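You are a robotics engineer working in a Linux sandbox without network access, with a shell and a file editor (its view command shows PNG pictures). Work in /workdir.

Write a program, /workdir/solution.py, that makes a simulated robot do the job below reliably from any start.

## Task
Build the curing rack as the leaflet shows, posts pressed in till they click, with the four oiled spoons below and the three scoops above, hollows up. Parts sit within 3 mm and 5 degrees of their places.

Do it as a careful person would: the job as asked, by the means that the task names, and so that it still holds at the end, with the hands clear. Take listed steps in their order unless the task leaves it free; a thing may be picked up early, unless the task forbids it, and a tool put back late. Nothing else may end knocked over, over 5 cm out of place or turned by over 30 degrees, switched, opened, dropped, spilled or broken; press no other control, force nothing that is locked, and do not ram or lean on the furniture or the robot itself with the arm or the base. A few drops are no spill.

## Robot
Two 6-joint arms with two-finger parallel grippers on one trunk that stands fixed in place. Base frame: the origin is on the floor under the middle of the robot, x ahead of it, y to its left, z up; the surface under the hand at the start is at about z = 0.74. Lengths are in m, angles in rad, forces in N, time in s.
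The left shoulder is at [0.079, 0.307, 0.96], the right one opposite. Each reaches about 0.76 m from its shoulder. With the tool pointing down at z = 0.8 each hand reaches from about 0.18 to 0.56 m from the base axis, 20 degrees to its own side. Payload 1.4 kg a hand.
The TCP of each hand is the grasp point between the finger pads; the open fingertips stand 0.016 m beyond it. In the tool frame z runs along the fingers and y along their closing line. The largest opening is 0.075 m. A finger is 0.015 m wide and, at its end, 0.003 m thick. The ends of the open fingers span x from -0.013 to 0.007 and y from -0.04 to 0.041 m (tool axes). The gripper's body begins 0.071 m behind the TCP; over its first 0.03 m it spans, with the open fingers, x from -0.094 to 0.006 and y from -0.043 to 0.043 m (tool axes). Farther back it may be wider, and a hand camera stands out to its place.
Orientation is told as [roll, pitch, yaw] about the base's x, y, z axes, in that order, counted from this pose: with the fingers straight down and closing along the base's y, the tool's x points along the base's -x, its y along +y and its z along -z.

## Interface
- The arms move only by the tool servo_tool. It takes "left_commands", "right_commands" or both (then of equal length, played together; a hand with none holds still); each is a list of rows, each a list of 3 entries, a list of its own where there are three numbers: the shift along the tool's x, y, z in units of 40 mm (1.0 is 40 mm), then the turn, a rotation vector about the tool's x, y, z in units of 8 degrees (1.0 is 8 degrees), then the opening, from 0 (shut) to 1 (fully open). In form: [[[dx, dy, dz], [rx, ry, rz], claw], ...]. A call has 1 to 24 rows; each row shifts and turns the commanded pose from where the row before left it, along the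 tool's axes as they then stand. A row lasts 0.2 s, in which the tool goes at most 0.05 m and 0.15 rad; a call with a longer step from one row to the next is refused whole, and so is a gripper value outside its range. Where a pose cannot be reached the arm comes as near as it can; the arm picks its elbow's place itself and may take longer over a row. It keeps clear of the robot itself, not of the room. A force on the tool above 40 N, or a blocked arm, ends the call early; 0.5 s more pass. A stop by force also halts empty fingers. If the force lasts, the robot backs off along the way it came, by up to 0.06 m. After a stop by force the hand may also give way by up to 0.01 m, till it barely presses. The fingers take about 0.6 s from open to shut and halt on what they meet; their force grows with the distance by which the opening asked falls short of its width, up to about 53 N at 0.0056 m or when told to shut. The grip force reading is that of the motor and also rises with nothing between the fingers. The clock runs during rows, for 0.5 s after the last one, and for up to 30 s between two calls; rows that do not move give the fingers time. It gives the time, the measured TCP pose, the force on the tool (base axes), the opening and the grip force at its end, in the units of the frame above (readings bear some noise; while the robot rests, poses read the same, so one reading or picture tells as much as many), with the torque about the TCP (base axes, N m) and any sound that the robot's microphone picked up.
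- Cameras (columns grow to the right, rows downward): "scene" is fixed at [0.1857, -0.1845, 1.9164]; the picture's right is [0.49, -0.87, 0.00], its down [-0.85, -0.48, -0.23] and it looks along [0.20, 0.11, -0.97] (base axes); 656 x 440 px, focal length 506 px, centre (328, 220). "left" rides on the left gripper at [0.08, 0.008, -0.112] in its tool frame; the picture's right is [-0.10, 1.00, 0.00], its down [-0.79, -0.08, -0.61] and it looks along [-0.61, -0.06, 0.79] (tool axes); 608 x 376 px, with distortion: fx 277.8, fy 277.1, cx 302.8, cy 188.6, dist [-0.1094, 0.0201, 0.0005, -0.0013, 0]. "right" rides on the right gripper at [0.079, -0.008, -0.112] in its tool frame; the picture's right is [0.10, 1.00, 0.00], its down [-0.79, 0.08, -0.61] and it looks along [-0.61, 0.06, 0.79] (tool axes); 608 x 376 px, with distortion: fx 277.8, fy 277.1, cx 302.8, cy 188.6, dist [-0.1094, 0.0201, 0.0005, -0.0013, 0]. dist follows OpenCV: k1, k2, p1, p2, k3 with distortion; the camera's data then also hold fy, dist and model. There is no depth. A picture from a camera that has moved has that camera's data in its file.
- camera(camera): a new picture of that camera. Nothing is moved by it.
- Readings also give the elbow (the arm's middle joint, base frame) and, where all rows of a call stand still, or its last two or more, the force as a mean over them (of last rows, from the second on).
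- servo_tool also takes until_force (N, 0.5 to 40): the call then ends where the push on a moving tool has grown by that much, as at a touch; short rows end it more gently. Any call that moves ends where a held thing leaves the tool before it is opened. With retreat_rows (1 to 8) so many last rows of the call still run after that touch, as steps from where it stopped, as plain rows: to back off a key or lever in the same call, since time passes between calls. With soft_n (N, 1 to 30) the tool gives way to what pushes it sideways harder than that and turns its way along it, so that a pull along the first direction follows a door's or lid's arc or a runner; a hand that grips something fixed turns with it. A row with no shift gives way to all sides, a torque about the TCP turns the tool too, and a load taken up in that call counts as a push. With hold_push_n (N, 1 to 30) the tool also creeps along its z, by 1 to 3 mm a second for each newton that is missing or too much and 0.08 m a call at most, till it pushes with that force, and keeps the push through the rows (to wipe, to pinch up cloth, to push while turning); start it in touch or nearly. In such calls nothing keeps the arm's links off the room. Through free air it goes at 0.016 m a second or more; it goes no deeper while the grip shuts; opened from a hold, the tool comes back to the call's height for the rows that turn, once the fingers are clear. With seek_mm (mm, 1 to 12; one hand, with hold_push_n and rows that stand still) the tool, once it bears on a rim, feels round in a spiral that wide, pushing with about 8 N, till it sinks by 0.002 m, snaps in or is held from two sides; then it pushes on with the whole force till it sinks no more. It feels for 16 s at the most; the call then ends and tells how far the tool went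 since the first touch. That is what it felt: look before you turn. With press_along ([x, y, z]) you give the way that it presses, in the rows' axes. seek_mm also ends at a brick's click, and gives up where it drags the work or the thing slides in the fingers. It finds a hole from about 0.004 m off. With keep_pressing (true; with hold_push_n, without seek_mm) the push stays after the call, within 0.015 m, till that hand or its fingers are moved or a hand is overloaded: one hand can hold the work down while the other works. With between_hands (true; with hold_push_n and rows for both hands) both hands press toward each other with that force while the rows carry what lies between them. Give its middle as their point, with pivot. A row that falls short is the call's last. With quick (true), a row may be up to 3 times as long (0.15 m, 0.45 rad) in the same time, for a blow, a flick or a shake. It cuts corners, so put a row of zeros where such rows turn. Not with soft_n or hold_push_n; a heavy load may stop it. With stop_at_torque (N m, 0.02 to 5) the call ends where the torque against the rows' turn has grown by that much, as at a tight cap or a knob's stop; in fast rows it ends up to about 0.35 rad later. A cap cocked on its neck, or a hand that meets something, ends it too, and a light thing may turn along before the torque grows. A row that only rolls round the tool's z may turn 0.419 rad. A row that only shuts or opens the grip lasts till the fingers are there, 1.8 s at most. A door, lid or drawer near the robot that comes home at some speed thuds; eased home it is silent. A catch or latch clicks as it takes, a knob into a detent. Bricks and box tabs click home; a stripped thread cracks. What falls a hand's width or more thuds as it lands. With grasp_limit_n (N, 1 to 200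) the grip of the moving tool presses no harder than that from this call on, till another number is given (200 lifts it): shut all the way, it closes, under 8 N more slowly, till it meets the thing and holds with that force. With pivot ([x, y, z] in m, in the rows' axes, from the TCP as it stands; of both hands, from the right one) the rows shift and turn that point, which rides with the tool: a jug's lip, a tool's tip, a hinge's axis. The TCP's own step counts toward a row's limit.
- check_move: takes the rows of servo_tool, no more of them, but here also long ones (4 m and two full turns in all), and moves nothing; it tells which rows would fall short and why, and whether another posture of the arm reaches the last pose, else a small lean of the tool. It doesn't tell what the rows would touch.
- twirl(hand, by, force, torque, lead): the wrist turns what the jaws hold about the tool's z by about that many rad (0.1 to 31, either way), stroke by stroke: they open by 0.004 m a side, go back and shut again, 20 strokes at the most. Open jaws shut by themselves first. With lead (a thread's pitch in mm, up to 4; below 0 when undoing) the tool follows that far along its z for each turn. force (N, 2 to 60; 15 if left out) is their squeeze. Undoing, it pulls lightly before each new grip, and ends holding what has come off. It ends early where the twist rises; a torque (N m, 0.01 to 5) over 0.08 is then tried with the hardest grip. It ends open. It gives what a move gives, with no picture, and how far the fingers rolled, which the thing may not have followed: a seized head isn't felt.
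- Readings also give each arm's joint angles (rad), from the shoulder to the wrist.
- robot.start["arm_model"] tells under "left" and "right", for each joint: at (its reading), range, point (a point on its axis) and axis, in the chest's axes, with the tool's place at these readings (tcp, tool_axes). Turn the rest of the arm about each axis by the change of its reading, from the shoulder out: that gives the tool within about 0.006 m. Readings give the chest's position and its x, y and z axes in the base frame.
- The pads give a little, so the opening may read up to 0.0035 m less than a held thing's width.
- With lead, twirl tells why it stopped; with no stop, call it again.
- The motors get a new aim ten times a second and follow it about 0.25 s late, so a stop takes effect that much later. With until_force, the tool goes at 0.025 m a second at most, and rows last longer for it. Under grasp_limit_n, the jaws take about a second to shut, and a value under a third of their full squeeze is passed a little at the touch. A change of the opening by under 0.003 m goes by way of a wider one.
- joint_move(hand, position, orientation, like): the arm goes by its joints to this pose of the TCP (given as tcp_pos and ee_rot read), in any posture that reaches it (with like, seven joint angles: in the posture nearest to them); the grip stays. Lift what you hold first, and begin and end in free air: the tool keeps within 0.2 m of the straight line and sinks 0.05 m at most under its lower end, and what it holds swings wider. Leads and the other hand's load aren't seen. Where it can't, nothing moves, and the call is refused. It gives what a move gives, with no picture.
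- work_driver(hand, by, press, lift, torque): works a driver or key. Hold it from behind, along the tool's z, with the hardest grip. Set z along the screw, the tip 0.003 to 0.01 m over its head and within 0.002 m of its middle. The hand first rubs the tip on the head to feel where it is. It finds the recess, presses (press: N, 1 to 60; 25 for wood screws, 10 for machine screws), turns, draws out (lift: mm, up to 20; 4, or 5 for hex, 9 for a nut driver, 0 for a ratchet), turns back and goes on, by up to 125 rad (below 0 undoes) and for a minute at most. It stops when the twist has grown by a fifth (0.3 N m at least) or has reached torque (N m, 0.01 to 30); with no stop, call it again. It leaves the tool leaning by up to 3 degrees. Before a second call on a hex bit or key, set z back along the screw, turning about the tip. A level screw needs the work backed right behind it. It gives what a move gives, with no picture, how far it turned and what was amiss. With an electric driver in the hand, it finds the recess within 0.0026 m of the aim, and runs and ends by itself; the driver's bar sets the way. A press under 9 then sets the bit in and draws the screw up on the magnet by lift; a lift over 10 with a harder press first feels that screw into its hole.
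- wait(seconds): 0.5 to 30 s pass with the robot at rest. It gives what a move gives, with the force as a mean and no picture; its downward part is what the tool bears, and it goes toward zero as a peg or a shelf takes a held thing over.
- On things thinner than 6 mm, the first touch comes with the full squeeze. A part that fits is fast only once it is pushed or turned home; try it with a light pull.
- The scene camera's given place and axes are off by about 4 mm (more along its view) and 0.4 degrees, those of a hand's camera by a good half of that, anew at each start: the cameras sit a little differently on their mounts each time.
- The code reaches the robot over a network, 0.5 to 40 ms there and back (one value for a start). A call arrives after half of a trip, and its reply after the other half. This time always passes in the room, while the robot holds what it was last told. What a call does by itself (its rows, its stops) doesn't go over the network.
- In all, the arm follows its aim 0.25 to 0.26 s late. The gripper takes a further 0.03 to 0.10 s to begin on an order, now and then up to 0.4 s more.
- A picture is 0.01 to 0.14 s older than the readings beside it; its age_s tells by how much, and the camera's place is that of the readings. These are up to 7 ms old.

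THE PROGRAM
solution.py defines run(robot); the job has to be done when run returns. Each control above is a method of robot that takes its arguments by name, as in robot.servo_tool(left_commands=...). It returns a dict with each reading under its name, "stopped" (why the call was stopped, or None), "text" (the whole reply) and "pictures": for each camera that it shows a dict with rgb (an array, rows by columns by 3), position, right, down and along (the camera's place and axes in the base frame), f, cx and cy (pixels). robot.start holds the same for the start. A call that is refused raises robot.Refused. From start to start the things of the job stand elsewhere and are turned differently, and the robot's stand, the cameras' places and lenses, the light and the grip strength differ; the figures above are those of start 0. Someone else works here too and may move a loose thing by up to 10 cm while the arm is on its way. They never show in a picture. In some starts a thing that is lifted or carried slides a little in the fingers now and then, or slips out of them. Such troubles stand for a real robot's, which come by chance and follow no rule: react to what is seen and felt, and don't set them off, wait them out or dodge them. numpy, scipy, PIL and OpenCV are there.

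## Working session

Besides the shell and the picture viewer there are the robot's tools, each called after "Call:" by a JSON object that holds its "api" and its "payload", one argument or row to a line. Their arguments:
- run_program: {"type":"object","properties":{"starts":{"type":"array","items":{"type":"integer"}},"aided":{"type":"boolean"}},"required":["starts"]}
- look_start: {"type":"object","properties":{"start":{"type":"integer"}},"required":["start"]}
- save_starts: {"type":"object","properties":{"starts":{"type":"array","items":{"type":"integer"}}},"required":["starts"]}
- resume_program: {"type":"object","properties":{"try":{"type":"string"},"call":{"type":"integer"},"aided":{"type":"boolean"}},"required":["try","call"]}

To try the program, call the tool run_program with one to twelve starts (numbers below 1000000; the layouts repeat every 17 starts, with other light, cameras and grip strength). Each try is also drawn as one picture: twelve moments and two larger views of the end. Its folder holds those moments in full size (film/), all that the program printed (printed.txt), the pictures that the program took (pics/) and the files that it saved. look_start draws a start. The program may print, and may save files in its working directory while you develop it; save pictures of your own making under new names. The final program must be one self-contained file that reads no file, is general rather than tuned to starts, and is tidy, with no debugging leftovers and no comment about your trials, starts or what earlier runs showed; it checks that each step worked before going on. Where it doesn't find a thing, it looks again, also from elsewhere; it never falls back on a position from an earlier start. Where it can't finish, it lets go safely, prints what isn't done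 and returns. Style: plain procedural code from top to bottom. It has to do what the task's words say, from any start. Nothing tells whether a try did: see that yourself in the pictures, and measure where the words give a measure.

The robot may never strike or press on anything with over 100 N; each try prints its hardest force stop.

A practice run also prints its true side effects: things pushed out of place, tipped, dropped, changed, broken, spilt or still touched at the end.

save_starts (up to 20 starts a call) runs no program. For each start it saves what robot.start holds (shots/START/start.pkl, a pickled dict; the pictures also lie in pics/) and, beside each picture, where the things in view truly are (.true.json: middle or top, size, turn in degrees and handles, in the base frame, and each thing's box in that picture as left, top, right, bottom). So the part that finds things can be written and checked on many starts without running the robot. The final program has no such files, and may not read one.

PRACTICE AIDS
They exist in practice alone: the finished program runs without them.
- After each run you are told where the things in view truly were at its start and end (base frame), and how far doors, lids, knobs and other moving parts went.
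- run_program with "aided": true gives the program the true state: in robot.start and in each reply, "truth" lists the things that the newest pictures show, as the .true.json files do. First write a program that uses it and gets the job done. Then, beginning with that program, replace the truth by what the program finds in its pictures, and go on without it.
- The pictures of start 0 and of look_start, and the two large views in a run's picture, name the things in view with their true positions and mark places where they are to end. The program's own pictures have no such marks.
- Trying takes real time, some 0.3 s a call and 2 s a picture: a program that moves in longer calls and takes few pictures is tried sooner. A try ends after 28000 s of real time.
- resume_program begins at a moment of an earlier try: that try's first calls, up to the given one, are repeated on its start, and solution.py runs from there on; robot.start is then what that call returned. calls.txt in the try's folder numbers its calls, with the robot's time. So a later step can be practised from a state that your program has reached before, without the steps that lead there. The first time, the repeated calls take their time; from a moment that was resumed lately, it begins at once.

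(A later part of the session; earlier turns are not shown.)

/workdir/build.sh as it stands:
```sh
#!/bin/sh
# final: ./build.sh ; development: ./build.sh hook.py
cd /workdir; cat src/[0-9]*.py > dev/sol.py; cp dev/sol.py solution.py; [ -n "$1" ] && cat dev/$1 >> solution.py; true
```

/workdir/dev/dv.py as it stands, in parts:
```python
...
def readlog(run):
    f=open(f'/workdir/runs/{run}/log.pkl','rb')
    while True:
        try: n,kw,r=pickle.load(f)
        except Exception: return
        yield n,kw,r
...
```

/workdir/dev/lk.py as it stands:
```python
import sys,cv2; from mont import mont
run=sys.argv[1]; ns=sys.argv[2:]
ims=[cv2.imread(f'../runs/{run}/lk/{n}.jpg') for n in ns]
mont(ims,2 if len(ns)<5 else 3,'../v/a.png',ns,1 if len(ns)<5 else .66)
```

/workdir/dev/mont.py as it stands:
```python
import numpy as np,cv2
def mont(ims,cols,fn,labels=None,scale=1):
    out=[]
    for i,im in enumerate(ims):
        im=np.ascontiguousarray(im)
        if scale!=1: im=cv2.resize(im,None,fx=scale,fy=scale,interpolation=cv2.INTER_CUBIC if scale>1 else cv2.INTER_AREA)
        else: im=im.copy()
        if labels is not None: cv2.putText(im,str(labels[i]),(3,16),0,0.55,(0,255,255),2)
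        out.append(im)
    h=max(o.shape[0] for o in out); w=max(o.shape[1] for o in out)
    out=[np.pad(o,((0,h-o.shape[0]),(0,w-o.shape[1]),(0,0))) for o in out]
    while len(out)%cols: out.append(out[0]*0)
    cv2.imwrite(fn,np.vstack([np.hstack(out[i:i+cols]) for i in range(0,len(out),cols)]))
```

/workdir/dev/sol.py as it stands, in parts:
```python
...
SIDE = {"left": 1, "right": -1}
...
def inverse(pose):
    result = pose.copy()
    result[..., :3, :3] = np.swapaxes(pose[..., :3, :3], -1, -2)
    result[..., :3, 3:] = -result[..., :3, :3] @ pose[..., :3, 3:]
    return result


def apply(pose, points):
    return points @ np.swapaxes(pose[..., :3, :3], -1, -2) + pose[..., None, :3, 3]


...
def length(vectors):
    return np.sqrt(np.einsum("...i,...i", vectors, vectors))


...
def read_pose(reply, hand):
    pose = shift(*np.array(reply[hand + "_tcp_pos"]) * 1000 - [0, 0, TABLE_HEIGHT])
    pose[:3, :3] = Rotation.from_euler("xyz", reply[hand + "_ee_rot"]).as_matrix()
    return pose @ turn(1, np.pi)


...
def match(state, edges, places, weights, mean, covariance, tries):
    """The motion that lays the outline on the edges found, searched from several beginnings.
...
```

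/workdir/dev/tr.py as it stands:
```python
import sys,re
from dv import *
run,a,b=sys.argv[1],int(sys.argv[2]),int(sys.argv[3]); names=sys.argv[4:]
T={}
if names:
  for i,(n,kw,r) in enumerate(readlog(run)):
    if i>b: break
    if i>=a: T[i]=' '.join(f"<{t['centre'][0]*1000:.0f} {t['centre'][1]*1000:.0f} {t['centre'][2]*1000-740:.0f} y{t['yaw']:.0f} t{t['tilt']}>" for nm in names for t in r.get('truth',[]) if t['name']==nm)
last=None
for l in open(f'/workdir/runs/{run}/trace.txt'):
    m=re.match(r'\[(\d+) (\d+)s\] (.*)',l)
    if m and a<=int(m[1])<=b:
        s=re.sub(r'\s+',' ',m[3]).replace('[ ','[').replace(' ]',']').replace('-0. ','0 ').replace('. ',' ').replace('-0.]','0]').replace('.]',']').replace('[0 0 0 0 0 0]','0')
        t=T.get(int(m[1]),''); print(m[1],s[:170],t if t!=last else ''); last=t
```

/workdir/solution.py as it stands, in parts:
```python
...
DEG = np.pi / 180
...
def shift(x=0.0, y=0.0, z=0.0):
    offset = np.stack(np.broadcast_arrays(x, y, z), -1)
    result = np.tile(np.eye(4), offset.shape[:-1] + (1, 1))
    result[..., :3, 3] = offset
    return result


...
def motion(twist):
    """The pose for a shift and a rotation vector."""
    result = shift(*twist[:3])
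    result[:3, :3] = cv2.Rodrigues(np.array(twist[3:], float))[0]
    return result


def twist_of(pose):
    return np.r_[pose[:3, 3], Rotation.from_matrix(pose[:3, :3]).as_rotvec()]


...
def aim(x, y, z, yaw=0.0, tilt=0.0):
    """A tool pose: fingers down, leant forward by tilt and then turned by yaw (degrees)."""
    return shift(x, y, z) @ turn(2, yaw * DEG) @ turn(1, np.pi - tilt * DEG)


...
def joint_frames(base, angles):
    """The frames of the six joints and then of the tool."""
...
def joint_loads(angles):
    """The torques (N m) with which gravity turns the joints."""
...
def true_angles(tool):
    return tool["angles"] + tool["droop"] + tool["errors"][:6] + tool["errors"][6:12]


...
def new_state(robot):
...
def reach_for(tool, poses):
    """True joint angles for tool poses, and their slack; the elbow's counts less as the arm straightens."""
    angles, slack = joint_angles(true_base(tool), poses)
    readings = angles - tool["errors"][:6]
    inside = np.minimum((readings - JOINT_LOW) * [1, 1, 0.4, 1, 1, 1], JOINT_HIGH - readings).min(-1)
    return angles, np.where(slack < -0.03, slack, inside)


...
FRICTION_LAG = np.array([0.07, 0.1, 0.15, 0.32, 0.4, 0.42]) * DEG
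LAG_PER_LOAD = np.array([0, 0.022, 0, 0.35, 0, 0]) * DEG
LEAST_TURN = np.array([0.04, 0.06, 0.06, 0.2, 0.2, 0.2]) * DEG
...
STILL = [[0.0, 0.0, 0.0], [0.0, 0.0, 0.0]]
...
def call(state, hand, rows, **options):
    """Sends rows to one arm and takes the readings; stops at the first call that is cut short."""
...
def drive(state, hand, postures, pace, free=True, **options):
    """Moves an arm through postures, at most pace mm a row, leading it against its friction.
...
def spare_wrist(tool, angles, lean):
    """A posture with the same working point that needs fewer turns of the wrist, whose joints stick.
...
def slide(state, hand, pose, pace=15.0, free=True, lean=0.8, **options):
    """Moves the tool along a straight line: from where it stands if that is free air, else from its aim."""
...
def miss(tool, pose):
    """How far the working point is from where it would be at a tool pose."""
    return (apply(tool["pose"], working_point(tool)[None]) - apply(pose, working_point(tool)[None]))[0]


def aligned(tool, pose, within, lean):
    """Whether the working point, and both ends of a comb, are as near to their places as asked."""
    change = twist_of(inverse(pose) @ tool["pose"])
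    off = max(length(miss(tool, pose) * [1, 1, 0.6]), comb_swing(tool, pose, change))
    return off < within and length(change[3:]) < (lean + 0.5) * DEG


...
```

```bash
cd /workdir/dev; grep -H "left the tool" ../runs/010_*/trace.txt | cut -c1-140; cat > slips.py <<'E'
from dv import *
for run in sys.argv[1:]:
    prev={}; out=[]; pw={}
    for i,(n,kw,r) in enumerate(readlog(run)):
        if 'truth' not in r or n!='camera': continue
        T={h:read_pose(r,h) for h in SIDE}; W={h:r[h+'_gripper_width']*1000 for h in SIDE}
        cur={}
        for t in r['truth']: cur.setdefault(t['name'],[]).append(np.array(t['centre'])*1000-[0,0,740])
        if i==1: print(r['truth'][0])
        h=kw['camera']
        if 4<W[h]<26:
            c=[(length(p-T[h][:3,3]),nm,p) for nm,ps in cur.items() for p in ps if nm!='drip board']
            if c and min(c)[0]<45:
                _,nm,p=min(c); loc=apply(inverse(T[h]),p[None])[0]
                if h in prev and prev[h][0]==nm and i-prev[h][2]<8 and length(loc-prev[h][1])>3.5: out.append(f"{i}:{nm[:12]}{(loc-prev[h][1]).round()}")
                prev[h]=(nm,loc,i)
        else: prev.pop(h,None)
    print(run,len(out),' '.join(out[:12]))
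E
python3 slips.py 010_start52 010_start53 010_start54 010_start56 010_start57 010_start60 010_start61 | cut -c1-600; python3 tr.py 010_start60 430 446 | cut -c1-150
```

```text
../runs/010_start56/trace.txt:[269 438s]    STOPPED stopped in row 10 (left hand): the held thing left the tool; the commanded pose is now t
430  look right tool [0.7 0.4 0.7 -0.1 0.1 0] spacer [0.9 0.1 -0.2 0.3 -2.1 0] board [0.4 -0.5 0 0.1 0 -0.1] 
430  put True spacer board [-122 -39 40] off [0.5 2.1]  
430 PLAN spacer [122 39 40] right at [254.6 70.1 18.8] tilt 10 pinch [0 0 14] w 24.0 cost 1.1 direct  
432  travel right [254.6 70.1 55.6] True err [0.6 1 1.6] 
433  look right tool [0.5 0.5 -1 0 0 0.2] spacer [0 0.2 -0.1 0 0 0.1] 
434  slide [254.6 70.3 50.5] err [0.3 0.8 2.2] [-0.4 0.1 -0.1] F [-0.7 -0.8 2.3] 
435  TEXT right hand out of reach, approached as far as the arm can: row 2 (row 2: the arm would meet the robot's body; short by 0.008 m and 0.0 rad) 
435  slide [254.6 70.3 18.7] err [-0.7 0.3 31.1] [-0.7 0.2 0] F [-0.3 -2.1 2.5] 
436  look right tool [0.7 0.2 0.1 0 -0.1 0.1] spacer [0 0.1 -0.1 0 0 0] 
437  slide [254.5 70.2 52.5] err [0.2 1.9 34.8] [-0.5 0 -0.1] F [-1.4 -3.9 -1.6] 
438  slide [254.5 70.2 90.6] err [1.9 1.3 32.5] [-0.6 0 0.1] F [1.2 2.1 -2.3] 
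438  pick False 
438 PLAN spacer [122 39 40] right at [254.7 70.4 18.7] tilt 10 pinch [0 0 14] w 24.0 cost 3.4 direct  
440  travel right [254.7 70.4 55.5] True err [-1.1 -1 0.3] 
441  look right tool [0.1 0.3 -0.5 0 0 0.1] spacer [0 0.1 0 0 0 0.1] 
442  slide [254.7 70.5 50.4] err [-1.1 -1.6 -1.5] [-0.4 -0.1 0.2] F [-1.6 -4.2 1.9] 
443  TEXT right hand out of reach, approached as far as the arm can: row 1 (row 1: the arm would meet the robot's body; short by 0.004 m and 0.0 rad) 
443  slide [254.7 70.5 18.6] err [-1 -1.7 30.2] [-0.4 -0.1 0.3] F [-1.5 -3.8 2.1] 
444  look right tool [-0.2 -0.2 0.1 0 0 -0.1] spacer [0 0 0 0 0 0.1] 
445  slide [253.6 69 51.7] err [0 0.1 31.7] [0 0 0] F [0.9 0.1 -2.4] 
446  slide [253.6 69 89.8] err [0.5 0.1 32.7] [0 0 0] F [0.6 1.1 -3] 
446  pick False 
446 PLAN spacer [122 39 40] right at [254.8 70.5 18.6] tilt 10 pinch [0 0 14] w 24.0 cost 1.5 direct  Traceback (most recent call last):
  File "/workdir/dev/slips.py", line 6, in <module>
    T={h:read_pose(r,h) for h in SIDE}; W={h:r[h+'_gripper_width']*1000 for h in SIDE}
         ~~~~~~~~~^^^^^
  File "/workdir/dev/sol.py", line 426, in read_pose
    pose = shift(*np.array(reply[hand + "_tcp_pos"]) * 1000 - [0, 0, TABLE_HEIGHT])
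                           ~~~~~^^^^^^^^^^^^^^^^^^^
KeyError: 'left_tcp_pos'
```

```bash
cd /workdir/dev; grep -h "TEXT" ../runs/0*/trace.txt | sed -e 's/.*TEXT//' -e 's/[0-9.]\+/N/g' | cut -c1-150 | sort | uniq -c | sort -rn | head -12; sed -i "s/if 'truth' not in r or n!='camera': continue/if 'left_tcp_pos' in r: L=r\n        if 'truth' not in r or n!='camera': continue/; s/T={h:read_pose(r,h) for h in SIDE}; W={h:r\[h/T={h:read_pose(L,h) for h in SIDE}; W={h:L[h/" slips.py; python3 slips.py 010_start52 010_start53 010_start54 010_start56 010_start57 010_start60 010_start61 | cut -c1-500
```

```text
      5  right hand out of reach, approached as far as the arm can: row N (row N: the arm would meet the robot's body; short by N m and N rad)
      3  heard: snap
      1  left hand out of reach, approached as far as the arm can: row N (row N: the arm would meet the other arm; short by N m and N rad)
010_start52 9 230:spoon handle[-6.  3.  3.] 260:oiled spoon[ 1. -6.  0.] 283:oiled spoon[ 5.  1. -3.] 338:oiled spoon[ 4. -1.  1.] 440:spacer[-2. -5. -4.] 465:spacer[-2. -1. -3.] 507:scoop bowl c[-3.  4.  3.] 543:scoop handle[-5.  2.  3.] 606:oiled scoop[ 3. -1.  2.]
010_start53 80 274:spoon bowl c[ 0. -2. -3.] 304:spoon handle[ 7. -3.  3.] 349:oiled spoon[-14.   4.   0.] 428:oiled spoon[ 5. -4. -3.] 450:oiled spoon[3. 3. 0.] 557:spacer[ 2.  0. -3.] 586:spacer[ 7.  9. -5.] 760:spacer[ 3. -4. -0.] 792:spacer[ 4. -1. -0.] 795:spacer[-3. -2. -1.] 798:spacer[5. 5. 2.] 804:spacer[-2.  1. -3.]
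010_start54 10 255:oiled spoon[ 0. 10.  6.] 280:oiled spoon[3. 7. 4.] 302:oiled spoon[1. 5. 2.] 330:oiled spoon[0. 4. 2.] 366:spacer[-2. -3. -1.] 392:spacer[-0. -4.  1.] 418:spacer[-1.  3. -2.] 540:oiled scoop[3. 3. 5.] 563:oiled scoop[1. 3. 3.] 649:oiled scoop[ 2.  5. -1.]
010_start56 74 302:spoon bowl c[  4. -11.  -6.] 313:spoon bowl c[-1.  1. -4.] 344:spoon bowl c[-1.  0. -3.] 346:spoon bowl c[3. 1. 3.] 367:spoon bowl c[4. 0. 3.] 379:spoon bowl c[ 1. -1.  4.] 386:spoon bowl c[-1.  1. -3.] 391:spoon bowl c[-9.  0.  6.] 403:spoon bowl c[ 3. -1.  3.] 430:spoon bowl c[-1. -2.  4.] 452:spoon bowl c[10. -1. -2.] 474:spoon bowl c[-10.   0.  -4.]
010_start57 32 457:spoon handle[3. 4. 1.] 478:spoon handle[-3. -2. -0.] 514:oiled spoon[3. 0. 2.] 538:oiled spoon[-3.  2. -1.] 673:spacer[-2. -3.  0.] 722:spacer[-3.  3. -0.] 823:spacer[-4.  5. -1.] 849:spacer[ 1. -2.  3.] 927:spacer[-2.  2. -3.] 954:spacer[-0. -3.  3.] 1033:spacer[-2.  4. -4.] 1062:spacer[-5.  2.  4.]
010_start60 15 190:spoon bowl c[10.  4. -1.] 229:spoon handle[10. -2.  1.] 261:oiled spoon[  4. -10.   0.] 291:oiled spoon[  3. -10.   1.] 317:oiled spoon[ 3. -7.  1.] 365:oiled spoon[ 2. -4. -0.] 394:spacer[-2.  5. -1.] 420:spacer[ 6.  1. -1.] 476:spacer[ 3.  9. -2.] 503:spacer[ -3. -12.  -2.] 550:scoop bowl c[ 7. -7. -2.] 594:scoop handle[ 9. -7.  0.]
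010_start61 7 430:spacer[ 2. -3. -5.] 456:spacer[ 1. -3. -3.] 485:spacer[-3. -9. -9.] 545:scoop bowl c[ 3.  0. -3.] 571:scoop handle[6. 1. 2.] 678:oiled scoop[-8.  3. -0.] 757:oiled scoop[-3.  1. -3.]
```

```bash
cd /workdir/dev; cat > slips.py <<'E'
import sys,re,numpy as np
for run in sys.argv[1:]:
    held=False; out=[]; last=''
    for l in open(f'/workdir/runs/{run}/trace.txt'):
        m=re.match(r'\[(\d+) (\d+)s\] +(.*)',l)
        if not m: continue
        s=m[3]
        if s.startswith('claw'): held=s.startswith('claw 0') 
        if s.startswith('look') and held:
            g=re.findall(r'([a-z ]+) \[([^\]]*)\]',s)
            if len(g)>1:
                v=np.array(g[1][1].split(),float)
                if np.abs(v[:3]).max()>2.5 or np.abs(v[3:]).max()>4: out.append(f"{m[1]}{last[:2]}:{g[1][0].strip()[:7]}{v.round().astype(int).tolist()}".replace(' ',''))
        else: last=s
    print(run[-2:],len(out),' '.join(out[:14]))
E
python3 slips.py 010_start5{2,3,4,5,6,7} 010_start6{0,1} | cut -c1-700; python3 ov.py 010_start53 | cut -c1-420 | head -8;  python3 ov.py 010_start57 | cut -c1-500 | head -8
```

```text
52 2 50sl:post[4,0,1,0,-2,0] 693sl:scoop[0,-1,1,-7,0,-1]
53 1 86sl:post[3,0,0,0,-2,0]
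54 0 
55 3 217sl:spoonb[6,0,5,0,-2,-1] 405sl:spoon[0,0,3,4,0,0] 589sl:scoopb[3,0,-2,0,-12,0]
56 8 515sl:spoonb[1,0,0,0,-5,-1] 571sl:spoonb[-1,-1,-6,-2,2,0] 626sl:spoonb[-3,-1,-6,-2,7,-1] 740sl:spoonb[-2,0,-1,0,6,0] 763sl:spoonb[6,0,3,0,-12,1] 807sl:spoonb[-8,0,-6,-1,5,0] 1073sl:spoonb[-2,0,0,0,-4,0] 1341sl:spoonb[2,0,-3,0,-2,0]
57 2 382sl:spoonh[-1,0,1,0,5,0] 457tr:spoonh[-3,0,2,0,6,0]
60 0 
61 1 675sl:scoop[0,0,4,-1,0,1]
== 010_start53 SURVEY missing [] | 36 pos:r50 f8.3 snap [0.1 0.1]F | 73 pos:r40 f8.3 snap [0.6 0.5]F | 106 pos:r10 f11.8 f11.4 f11.9 f12.1 f8.2 snap [0.5 0.5]F | 212 pos:r10 f8.8 snap [0.4 0.4]F 
 | 255 spobowcom:l10 f76.2 f1.1 [0.4 0.4] 
 | 287 spohancom:r10 f77.4 f4.2 [0.4 0.3] 
 | 334 spo:r10 f2.3 [1.1 0.5] | 359 spo:l1 f1.1 [0.9 1 ] | 394 spo:l10 f1.0 [1.4 1 ] | 415 spo:l0> f1.2 [2.9 0.3] | 436 spo:l10 f0.9 [2.6 1.1] | 459 spo:l38 f1.1 [1.6 0 ] | 492 spo:l10 f1.6 [1.8 0.6] 
 | 520 spa:l0 f52.9 f-1.4 [1.6 0.1] | 544 spa:l0 f53.4 f0.7 [0.5 0.2] | 570 spa:r20 FORGET@583:spacer f53.5 f-1.5 [2.1 2.2] ID3-> [spacer] FORGET@616:spacer ID19-> [spacer, spacer] | 660 spa:l20 !pick ID3-> [spacer] FORGET@711:spacer ID19-> [spacer, spacer] | 729 spa:l30 f52.5 STOP@754 f24.5 !put FORGET@760:spoon FORGET@760:spoon FORGET@760:spoon FORGET@760:spacer !line_up !engage !put ID6-> [spacer, spacer, spacer] 

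== 010_start57 SURVEY missing [] | 36 pos:r50 f10.7 f10.0 snap [0.3 0.3]F | 106 pos:r40 !travel !put f11.7 f12.0 f12.2 f8.5 snap [1.1 0.9]F | 219 pos:r20 f7.5 snap [0.3 0.3]F | 260 pos:r10 f8.2 snap [0.6 0.5]F 
 | 305 spobowcom:l30 f77.0 f3.1 [0.9 0.5] 
 | 348 spohancom:r10 f86.2 !line_up !engage !put f1.3 [1.9 0.4] | 409 spohancom:l10 f80.6 STOP@438 f56.3 !put f74.7 STOP@451 f50.8 !put pop, f5.5 [3.1 0.4] | 465 spohancom:l10 f75.7 f2.3 [0.5 0.4] 
 | 496 spo:l3> f1.5 [1.8 1 ] | 522 spo:r10 f1.5 [0.7 1.2] | 547 spo:l20 f3.0 [2.5 0.8] | 576 spo:r30 f0.0 [0.7 0.8] | 605 spo:l21 f0.7 [1.3 0.5] | 631 spo:l10 f0.9 [0.4 0.7] 
 | 660 spa:l30 f53.9 f-0.8 [0 0.] | 683 spa:l0 f54.5 f-0.0 [0.8 0.3] | 707 spa:r20 f55.8 f1.6 FORGET@732:spacer [0.8 1.6] ID3-> [] | 742 spa:r20 FORGET@745:spacer !pick ID3-> [spacer] ID19-> [spacer] | 806 spa:r20 f55.7 STOP@829 f25.0 !put f54.8 STOP@843 f25.2 !put f0.3 [0.8 1.2] ID0-> [spacer] ID16-> [spacer] | 912 spa:r20 f53.1 STOP@937 f25.2 !put f51.1 STOP@948 f25.0 !put f-0.0 [1.3 1.2] ID0-> [spacer] ID16-> [spacer] | 1015 spa:r21 f57.5 STOP@1045 f23.9 !put f53.9 STOP@1056 f23.8 !put f-0.9 
```

```bash
cd /workdir/dev; python3 tr.py 010_start52 479 496 "scoop bowl comb" | cut -c1-170; python3 tr.py 010_start61 249 266 "spoon handle comb" | cut -c1-170 | grep "<"; python3 lk.py 010_start52 482; cp ../v/a.png ../v/b.png;  python3 lk.py 010_start61 254 ; python3 -c "
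import cv2,numpy as np
a=cv2.imread('../runs/010_start52/lk/482.jpg');b=cv2.imread('../runs/010_start61/lk/254.jpg');c=cv2.imread('../runs/010_start53/lk/583.jpg');d=cv2.imread('../runs/010_start57/lk/732.jpg')
cv2.imwrite('../v/a.png',cv2.resize(np.vstack([np.hstack([a,b]),np.hstack([c,d])]),None,fx=.8,fy=.8,interpolation=cv2.INTER_AREA))"
```

```text
479  look right tool [-0.3 -0.5 0.9 0.2 0 0] spacer [0 0 -0.1 0 0.1 0] spacer 0 spacer [-0.1 0 0 0 0 0.1] spacer [-0.3 0 0.4 0.1 0.2 -0.1] <390 -511 11 y-10 t0>
479 STEP spacer True [0.8 0.5] [0.9 1.1] [0.7 1.3] [0.8 1] 
479 PLAN scoop bowl comb [0 39 66] right at [392.6 -512 18.3] tilt 30 pinch [0 0 9] w 22.0 cost 1.3 direct  
481  travel right [392.6 -512 52.1] True err [0.8 0.9 -0.1] <395 -568 11 y-14 t0>
482  FORGET scoop bowl comb [396.8 -512.9 0] 
482  look right tool [-0.6 -0.7 -0.1 0.1 -0.1 0] scoop bowl comb 0 
482  pick False 
484  travel right [380 -490 190] True err [0.1 0.4 0.1] 
485  look right tool [-0.3 0.1 0.1 0 -0.1 0] 
488  travel right [425 -420 190] True err [-1.9 0.6 0] 
489  look right tool [-0.8 -1.2 0.5 0.3 -0.2 -0.1] 
491  travel right [290 -490 190] True err [0.1 -0.1 1] 
492  look right tool 0 
492 IDENTIFY 3 ['scoop bowl comb'] -> [] 
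492 PLAN scoop bowl comb [0 39 66] right at [398 -568.3 18.3] tilt 30 pinch [0 0 9] w 22.0 cost 1.3 direct  
494  travel right [398 -568.3 52.1] True err [2.9 1.9 -0.3] 
495  look right tool [-0.4 -1 -0.3 0.2 -0.1 0] scoop bowl comb [-0.2 -0.7 0 0 0 0] 
496  slide [398.4 -567.7 47.1] err [0 -1.1 -0.7] [0.1 0.2 0.6] F [-2.9 4.5 1.5] 
249  look left tool [-1.1 -0.1 -1.4 -0.1 -0.1 -0.1] spoon bowl comb [0 0 -0.1 0.3 0 0] <609 -62 11 y-90 t0>
253  travel right [602 -113.9 52] True err [-1.2 -0.6 0.1] <574 -107 11 y-90 t0>
```

View /workdir/v/a.png

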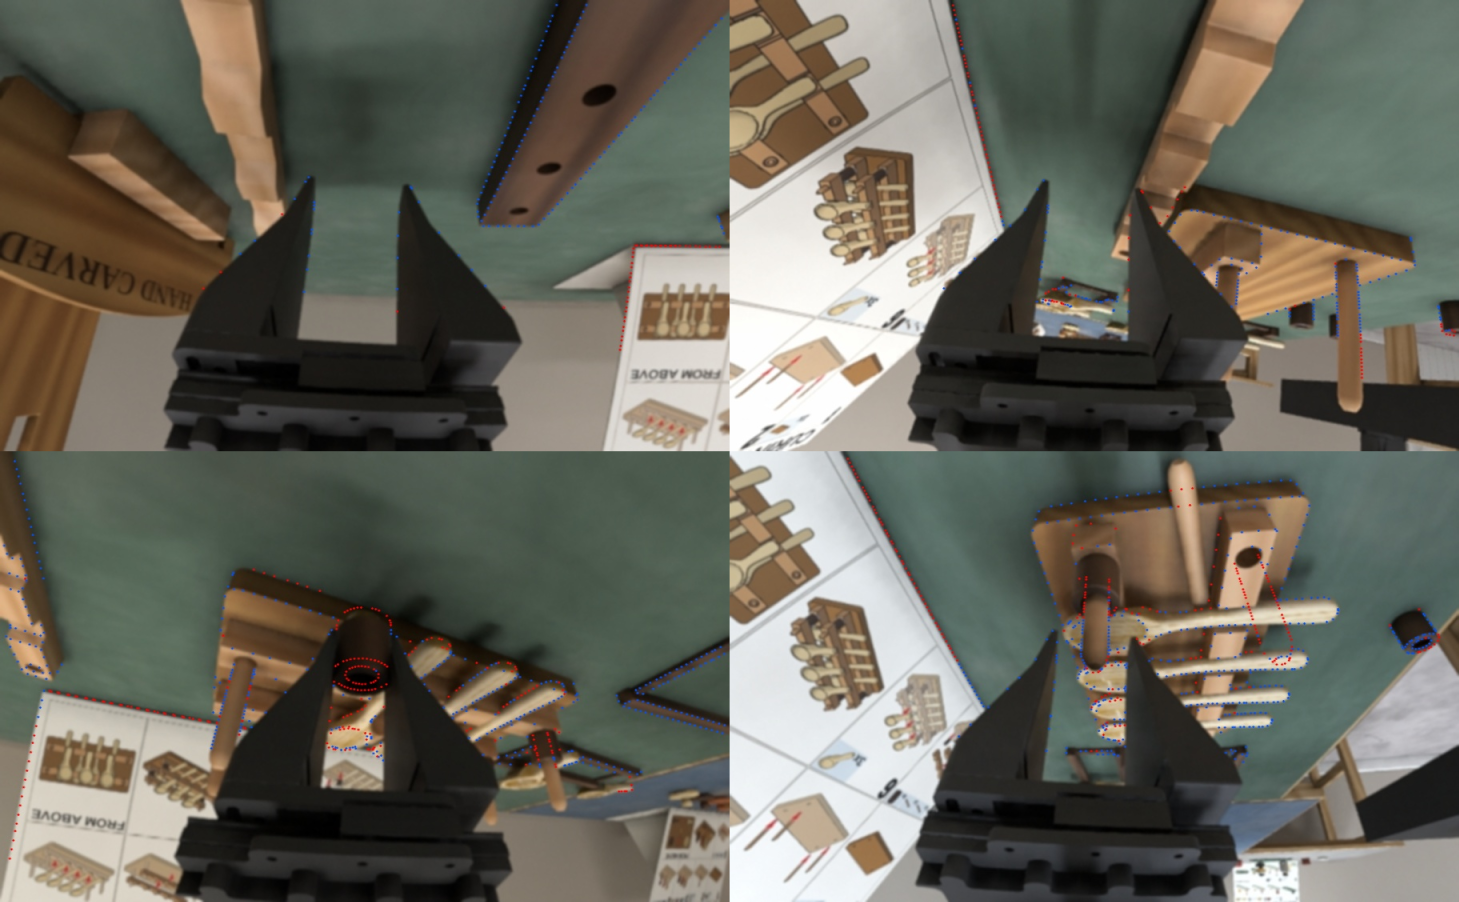

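```bash
cd /workdir/dev; cat > exp2.py <<'E'

def nudge(state, hand, pose, mode, lean=0.8, still=1):
    tool = state["tools"][hand]
    if mode == 0: return slide(state, hand, pose, 5, lean=lean)
    if mode == 3:
        step = np.r_[-miss(tool, pose) @ tool["pose"][:3, :3], 0, 0, 0]
        w = twist_of(inverse(tool["pose"]) @ pose)[3:]
        if length(w) > lean * DEG: step[3:] = w
    else:
        target = reach_for(tool, pose)[0]
        if mode != 4: target = spare_wrist(tool, target, lean)
        change = target - true_angles(tool)
        lead = tool["lead"].copy()
        if mode == 2:
            lag = FRICTION_LAG + LAG_PER_LOAD * abs(joint_loads(target))
            tool["lead"] += (lag * np.sign(change) - tool["lead"]) * np.minimum(1, abs(change) / LEAST_TURN) ** 2
        q = tool["angles"]
        step = twist_of(inverse(joint_frames(tool["base"], q)[-1]) @ joint_frames(tool["base"], q + change + 0.6 * (tool["lead"] - lead))[-1])
    n = int(length(step[:3]) / 5) + 1
    tool["command"] = tool["command"] @ motion(step)
    return call(state, hand, [[list(step[:3] / 40 / n), list(step[3:] / (8 * DEG) / n), 1.0]] * n + [STILL + [1.0]] * still)

def run(robot):
    state = new_state(robot); rng = np.random.default_rng(int(robot.start["left_tcp_pos"][0] * 1e4))
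    hand = ("left", "right")[rng.integers(2)]; tool = state["tools"][hand]; s = SIDE[hand]; out = []
    for e in (0.7, 0.85, 1.0, 1.3):
        xs = np.arange(300, 620, 1.0); yaw = rng.uniform(-90, 90); tilt = rng.uniform(0, 25)
        P = aim(xs, s * 200, 150, yaw, tilt); q = reach_for(tool, P)[0]
        P = P[np.argmin(abs(q[:, 2] - e))]
        if P[0, 3] > 530: P = shift(530 - P[0, 3]) @ P; P = shift(0, -s * np.arange(0, 260, 1.0)) @ P; P = P[np.argmin(abs(reach_for(tool, P)[0][:, 2] - e))]
        drive(state, hand, [reach_for(tool, shift(-40, 0, 40) @ P)[0]], 30)
        for mode in rng.permutation(5):
            slide(state, hand, shift(rng.normal(-12, 4), rng.normal(0, 10), 25) @ P); slide(state, hand, shift(z=10) @ P)
            T = shift(*rng.normal(0, 1, 2), 0) @ P; errs = []
            slide(state, hand, T, 5)
            for k in range(7):
                errs.append(miss(tool, T))
                if aligned(tool, T, 0.7, 0.8): break
                nudge(state, hand, T, mode)
            else: errs.append(miss(tool, T))
            down = []
            for z in (-4, -12):
                nudge(state, hand, shift(z=z) @ T, mode, 2.0); down.append(miss(tool, shift(z=z) @ T))
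            out.append((e, reach_for(tool, P)[0][2], mode, errs, down))
            _pk.dump(out, open("out.pkl", "wb"))
E
cd ..; ./build.sh hook.py; cat dev/exp2.py >> solution.py
```

```text
(no output)
```

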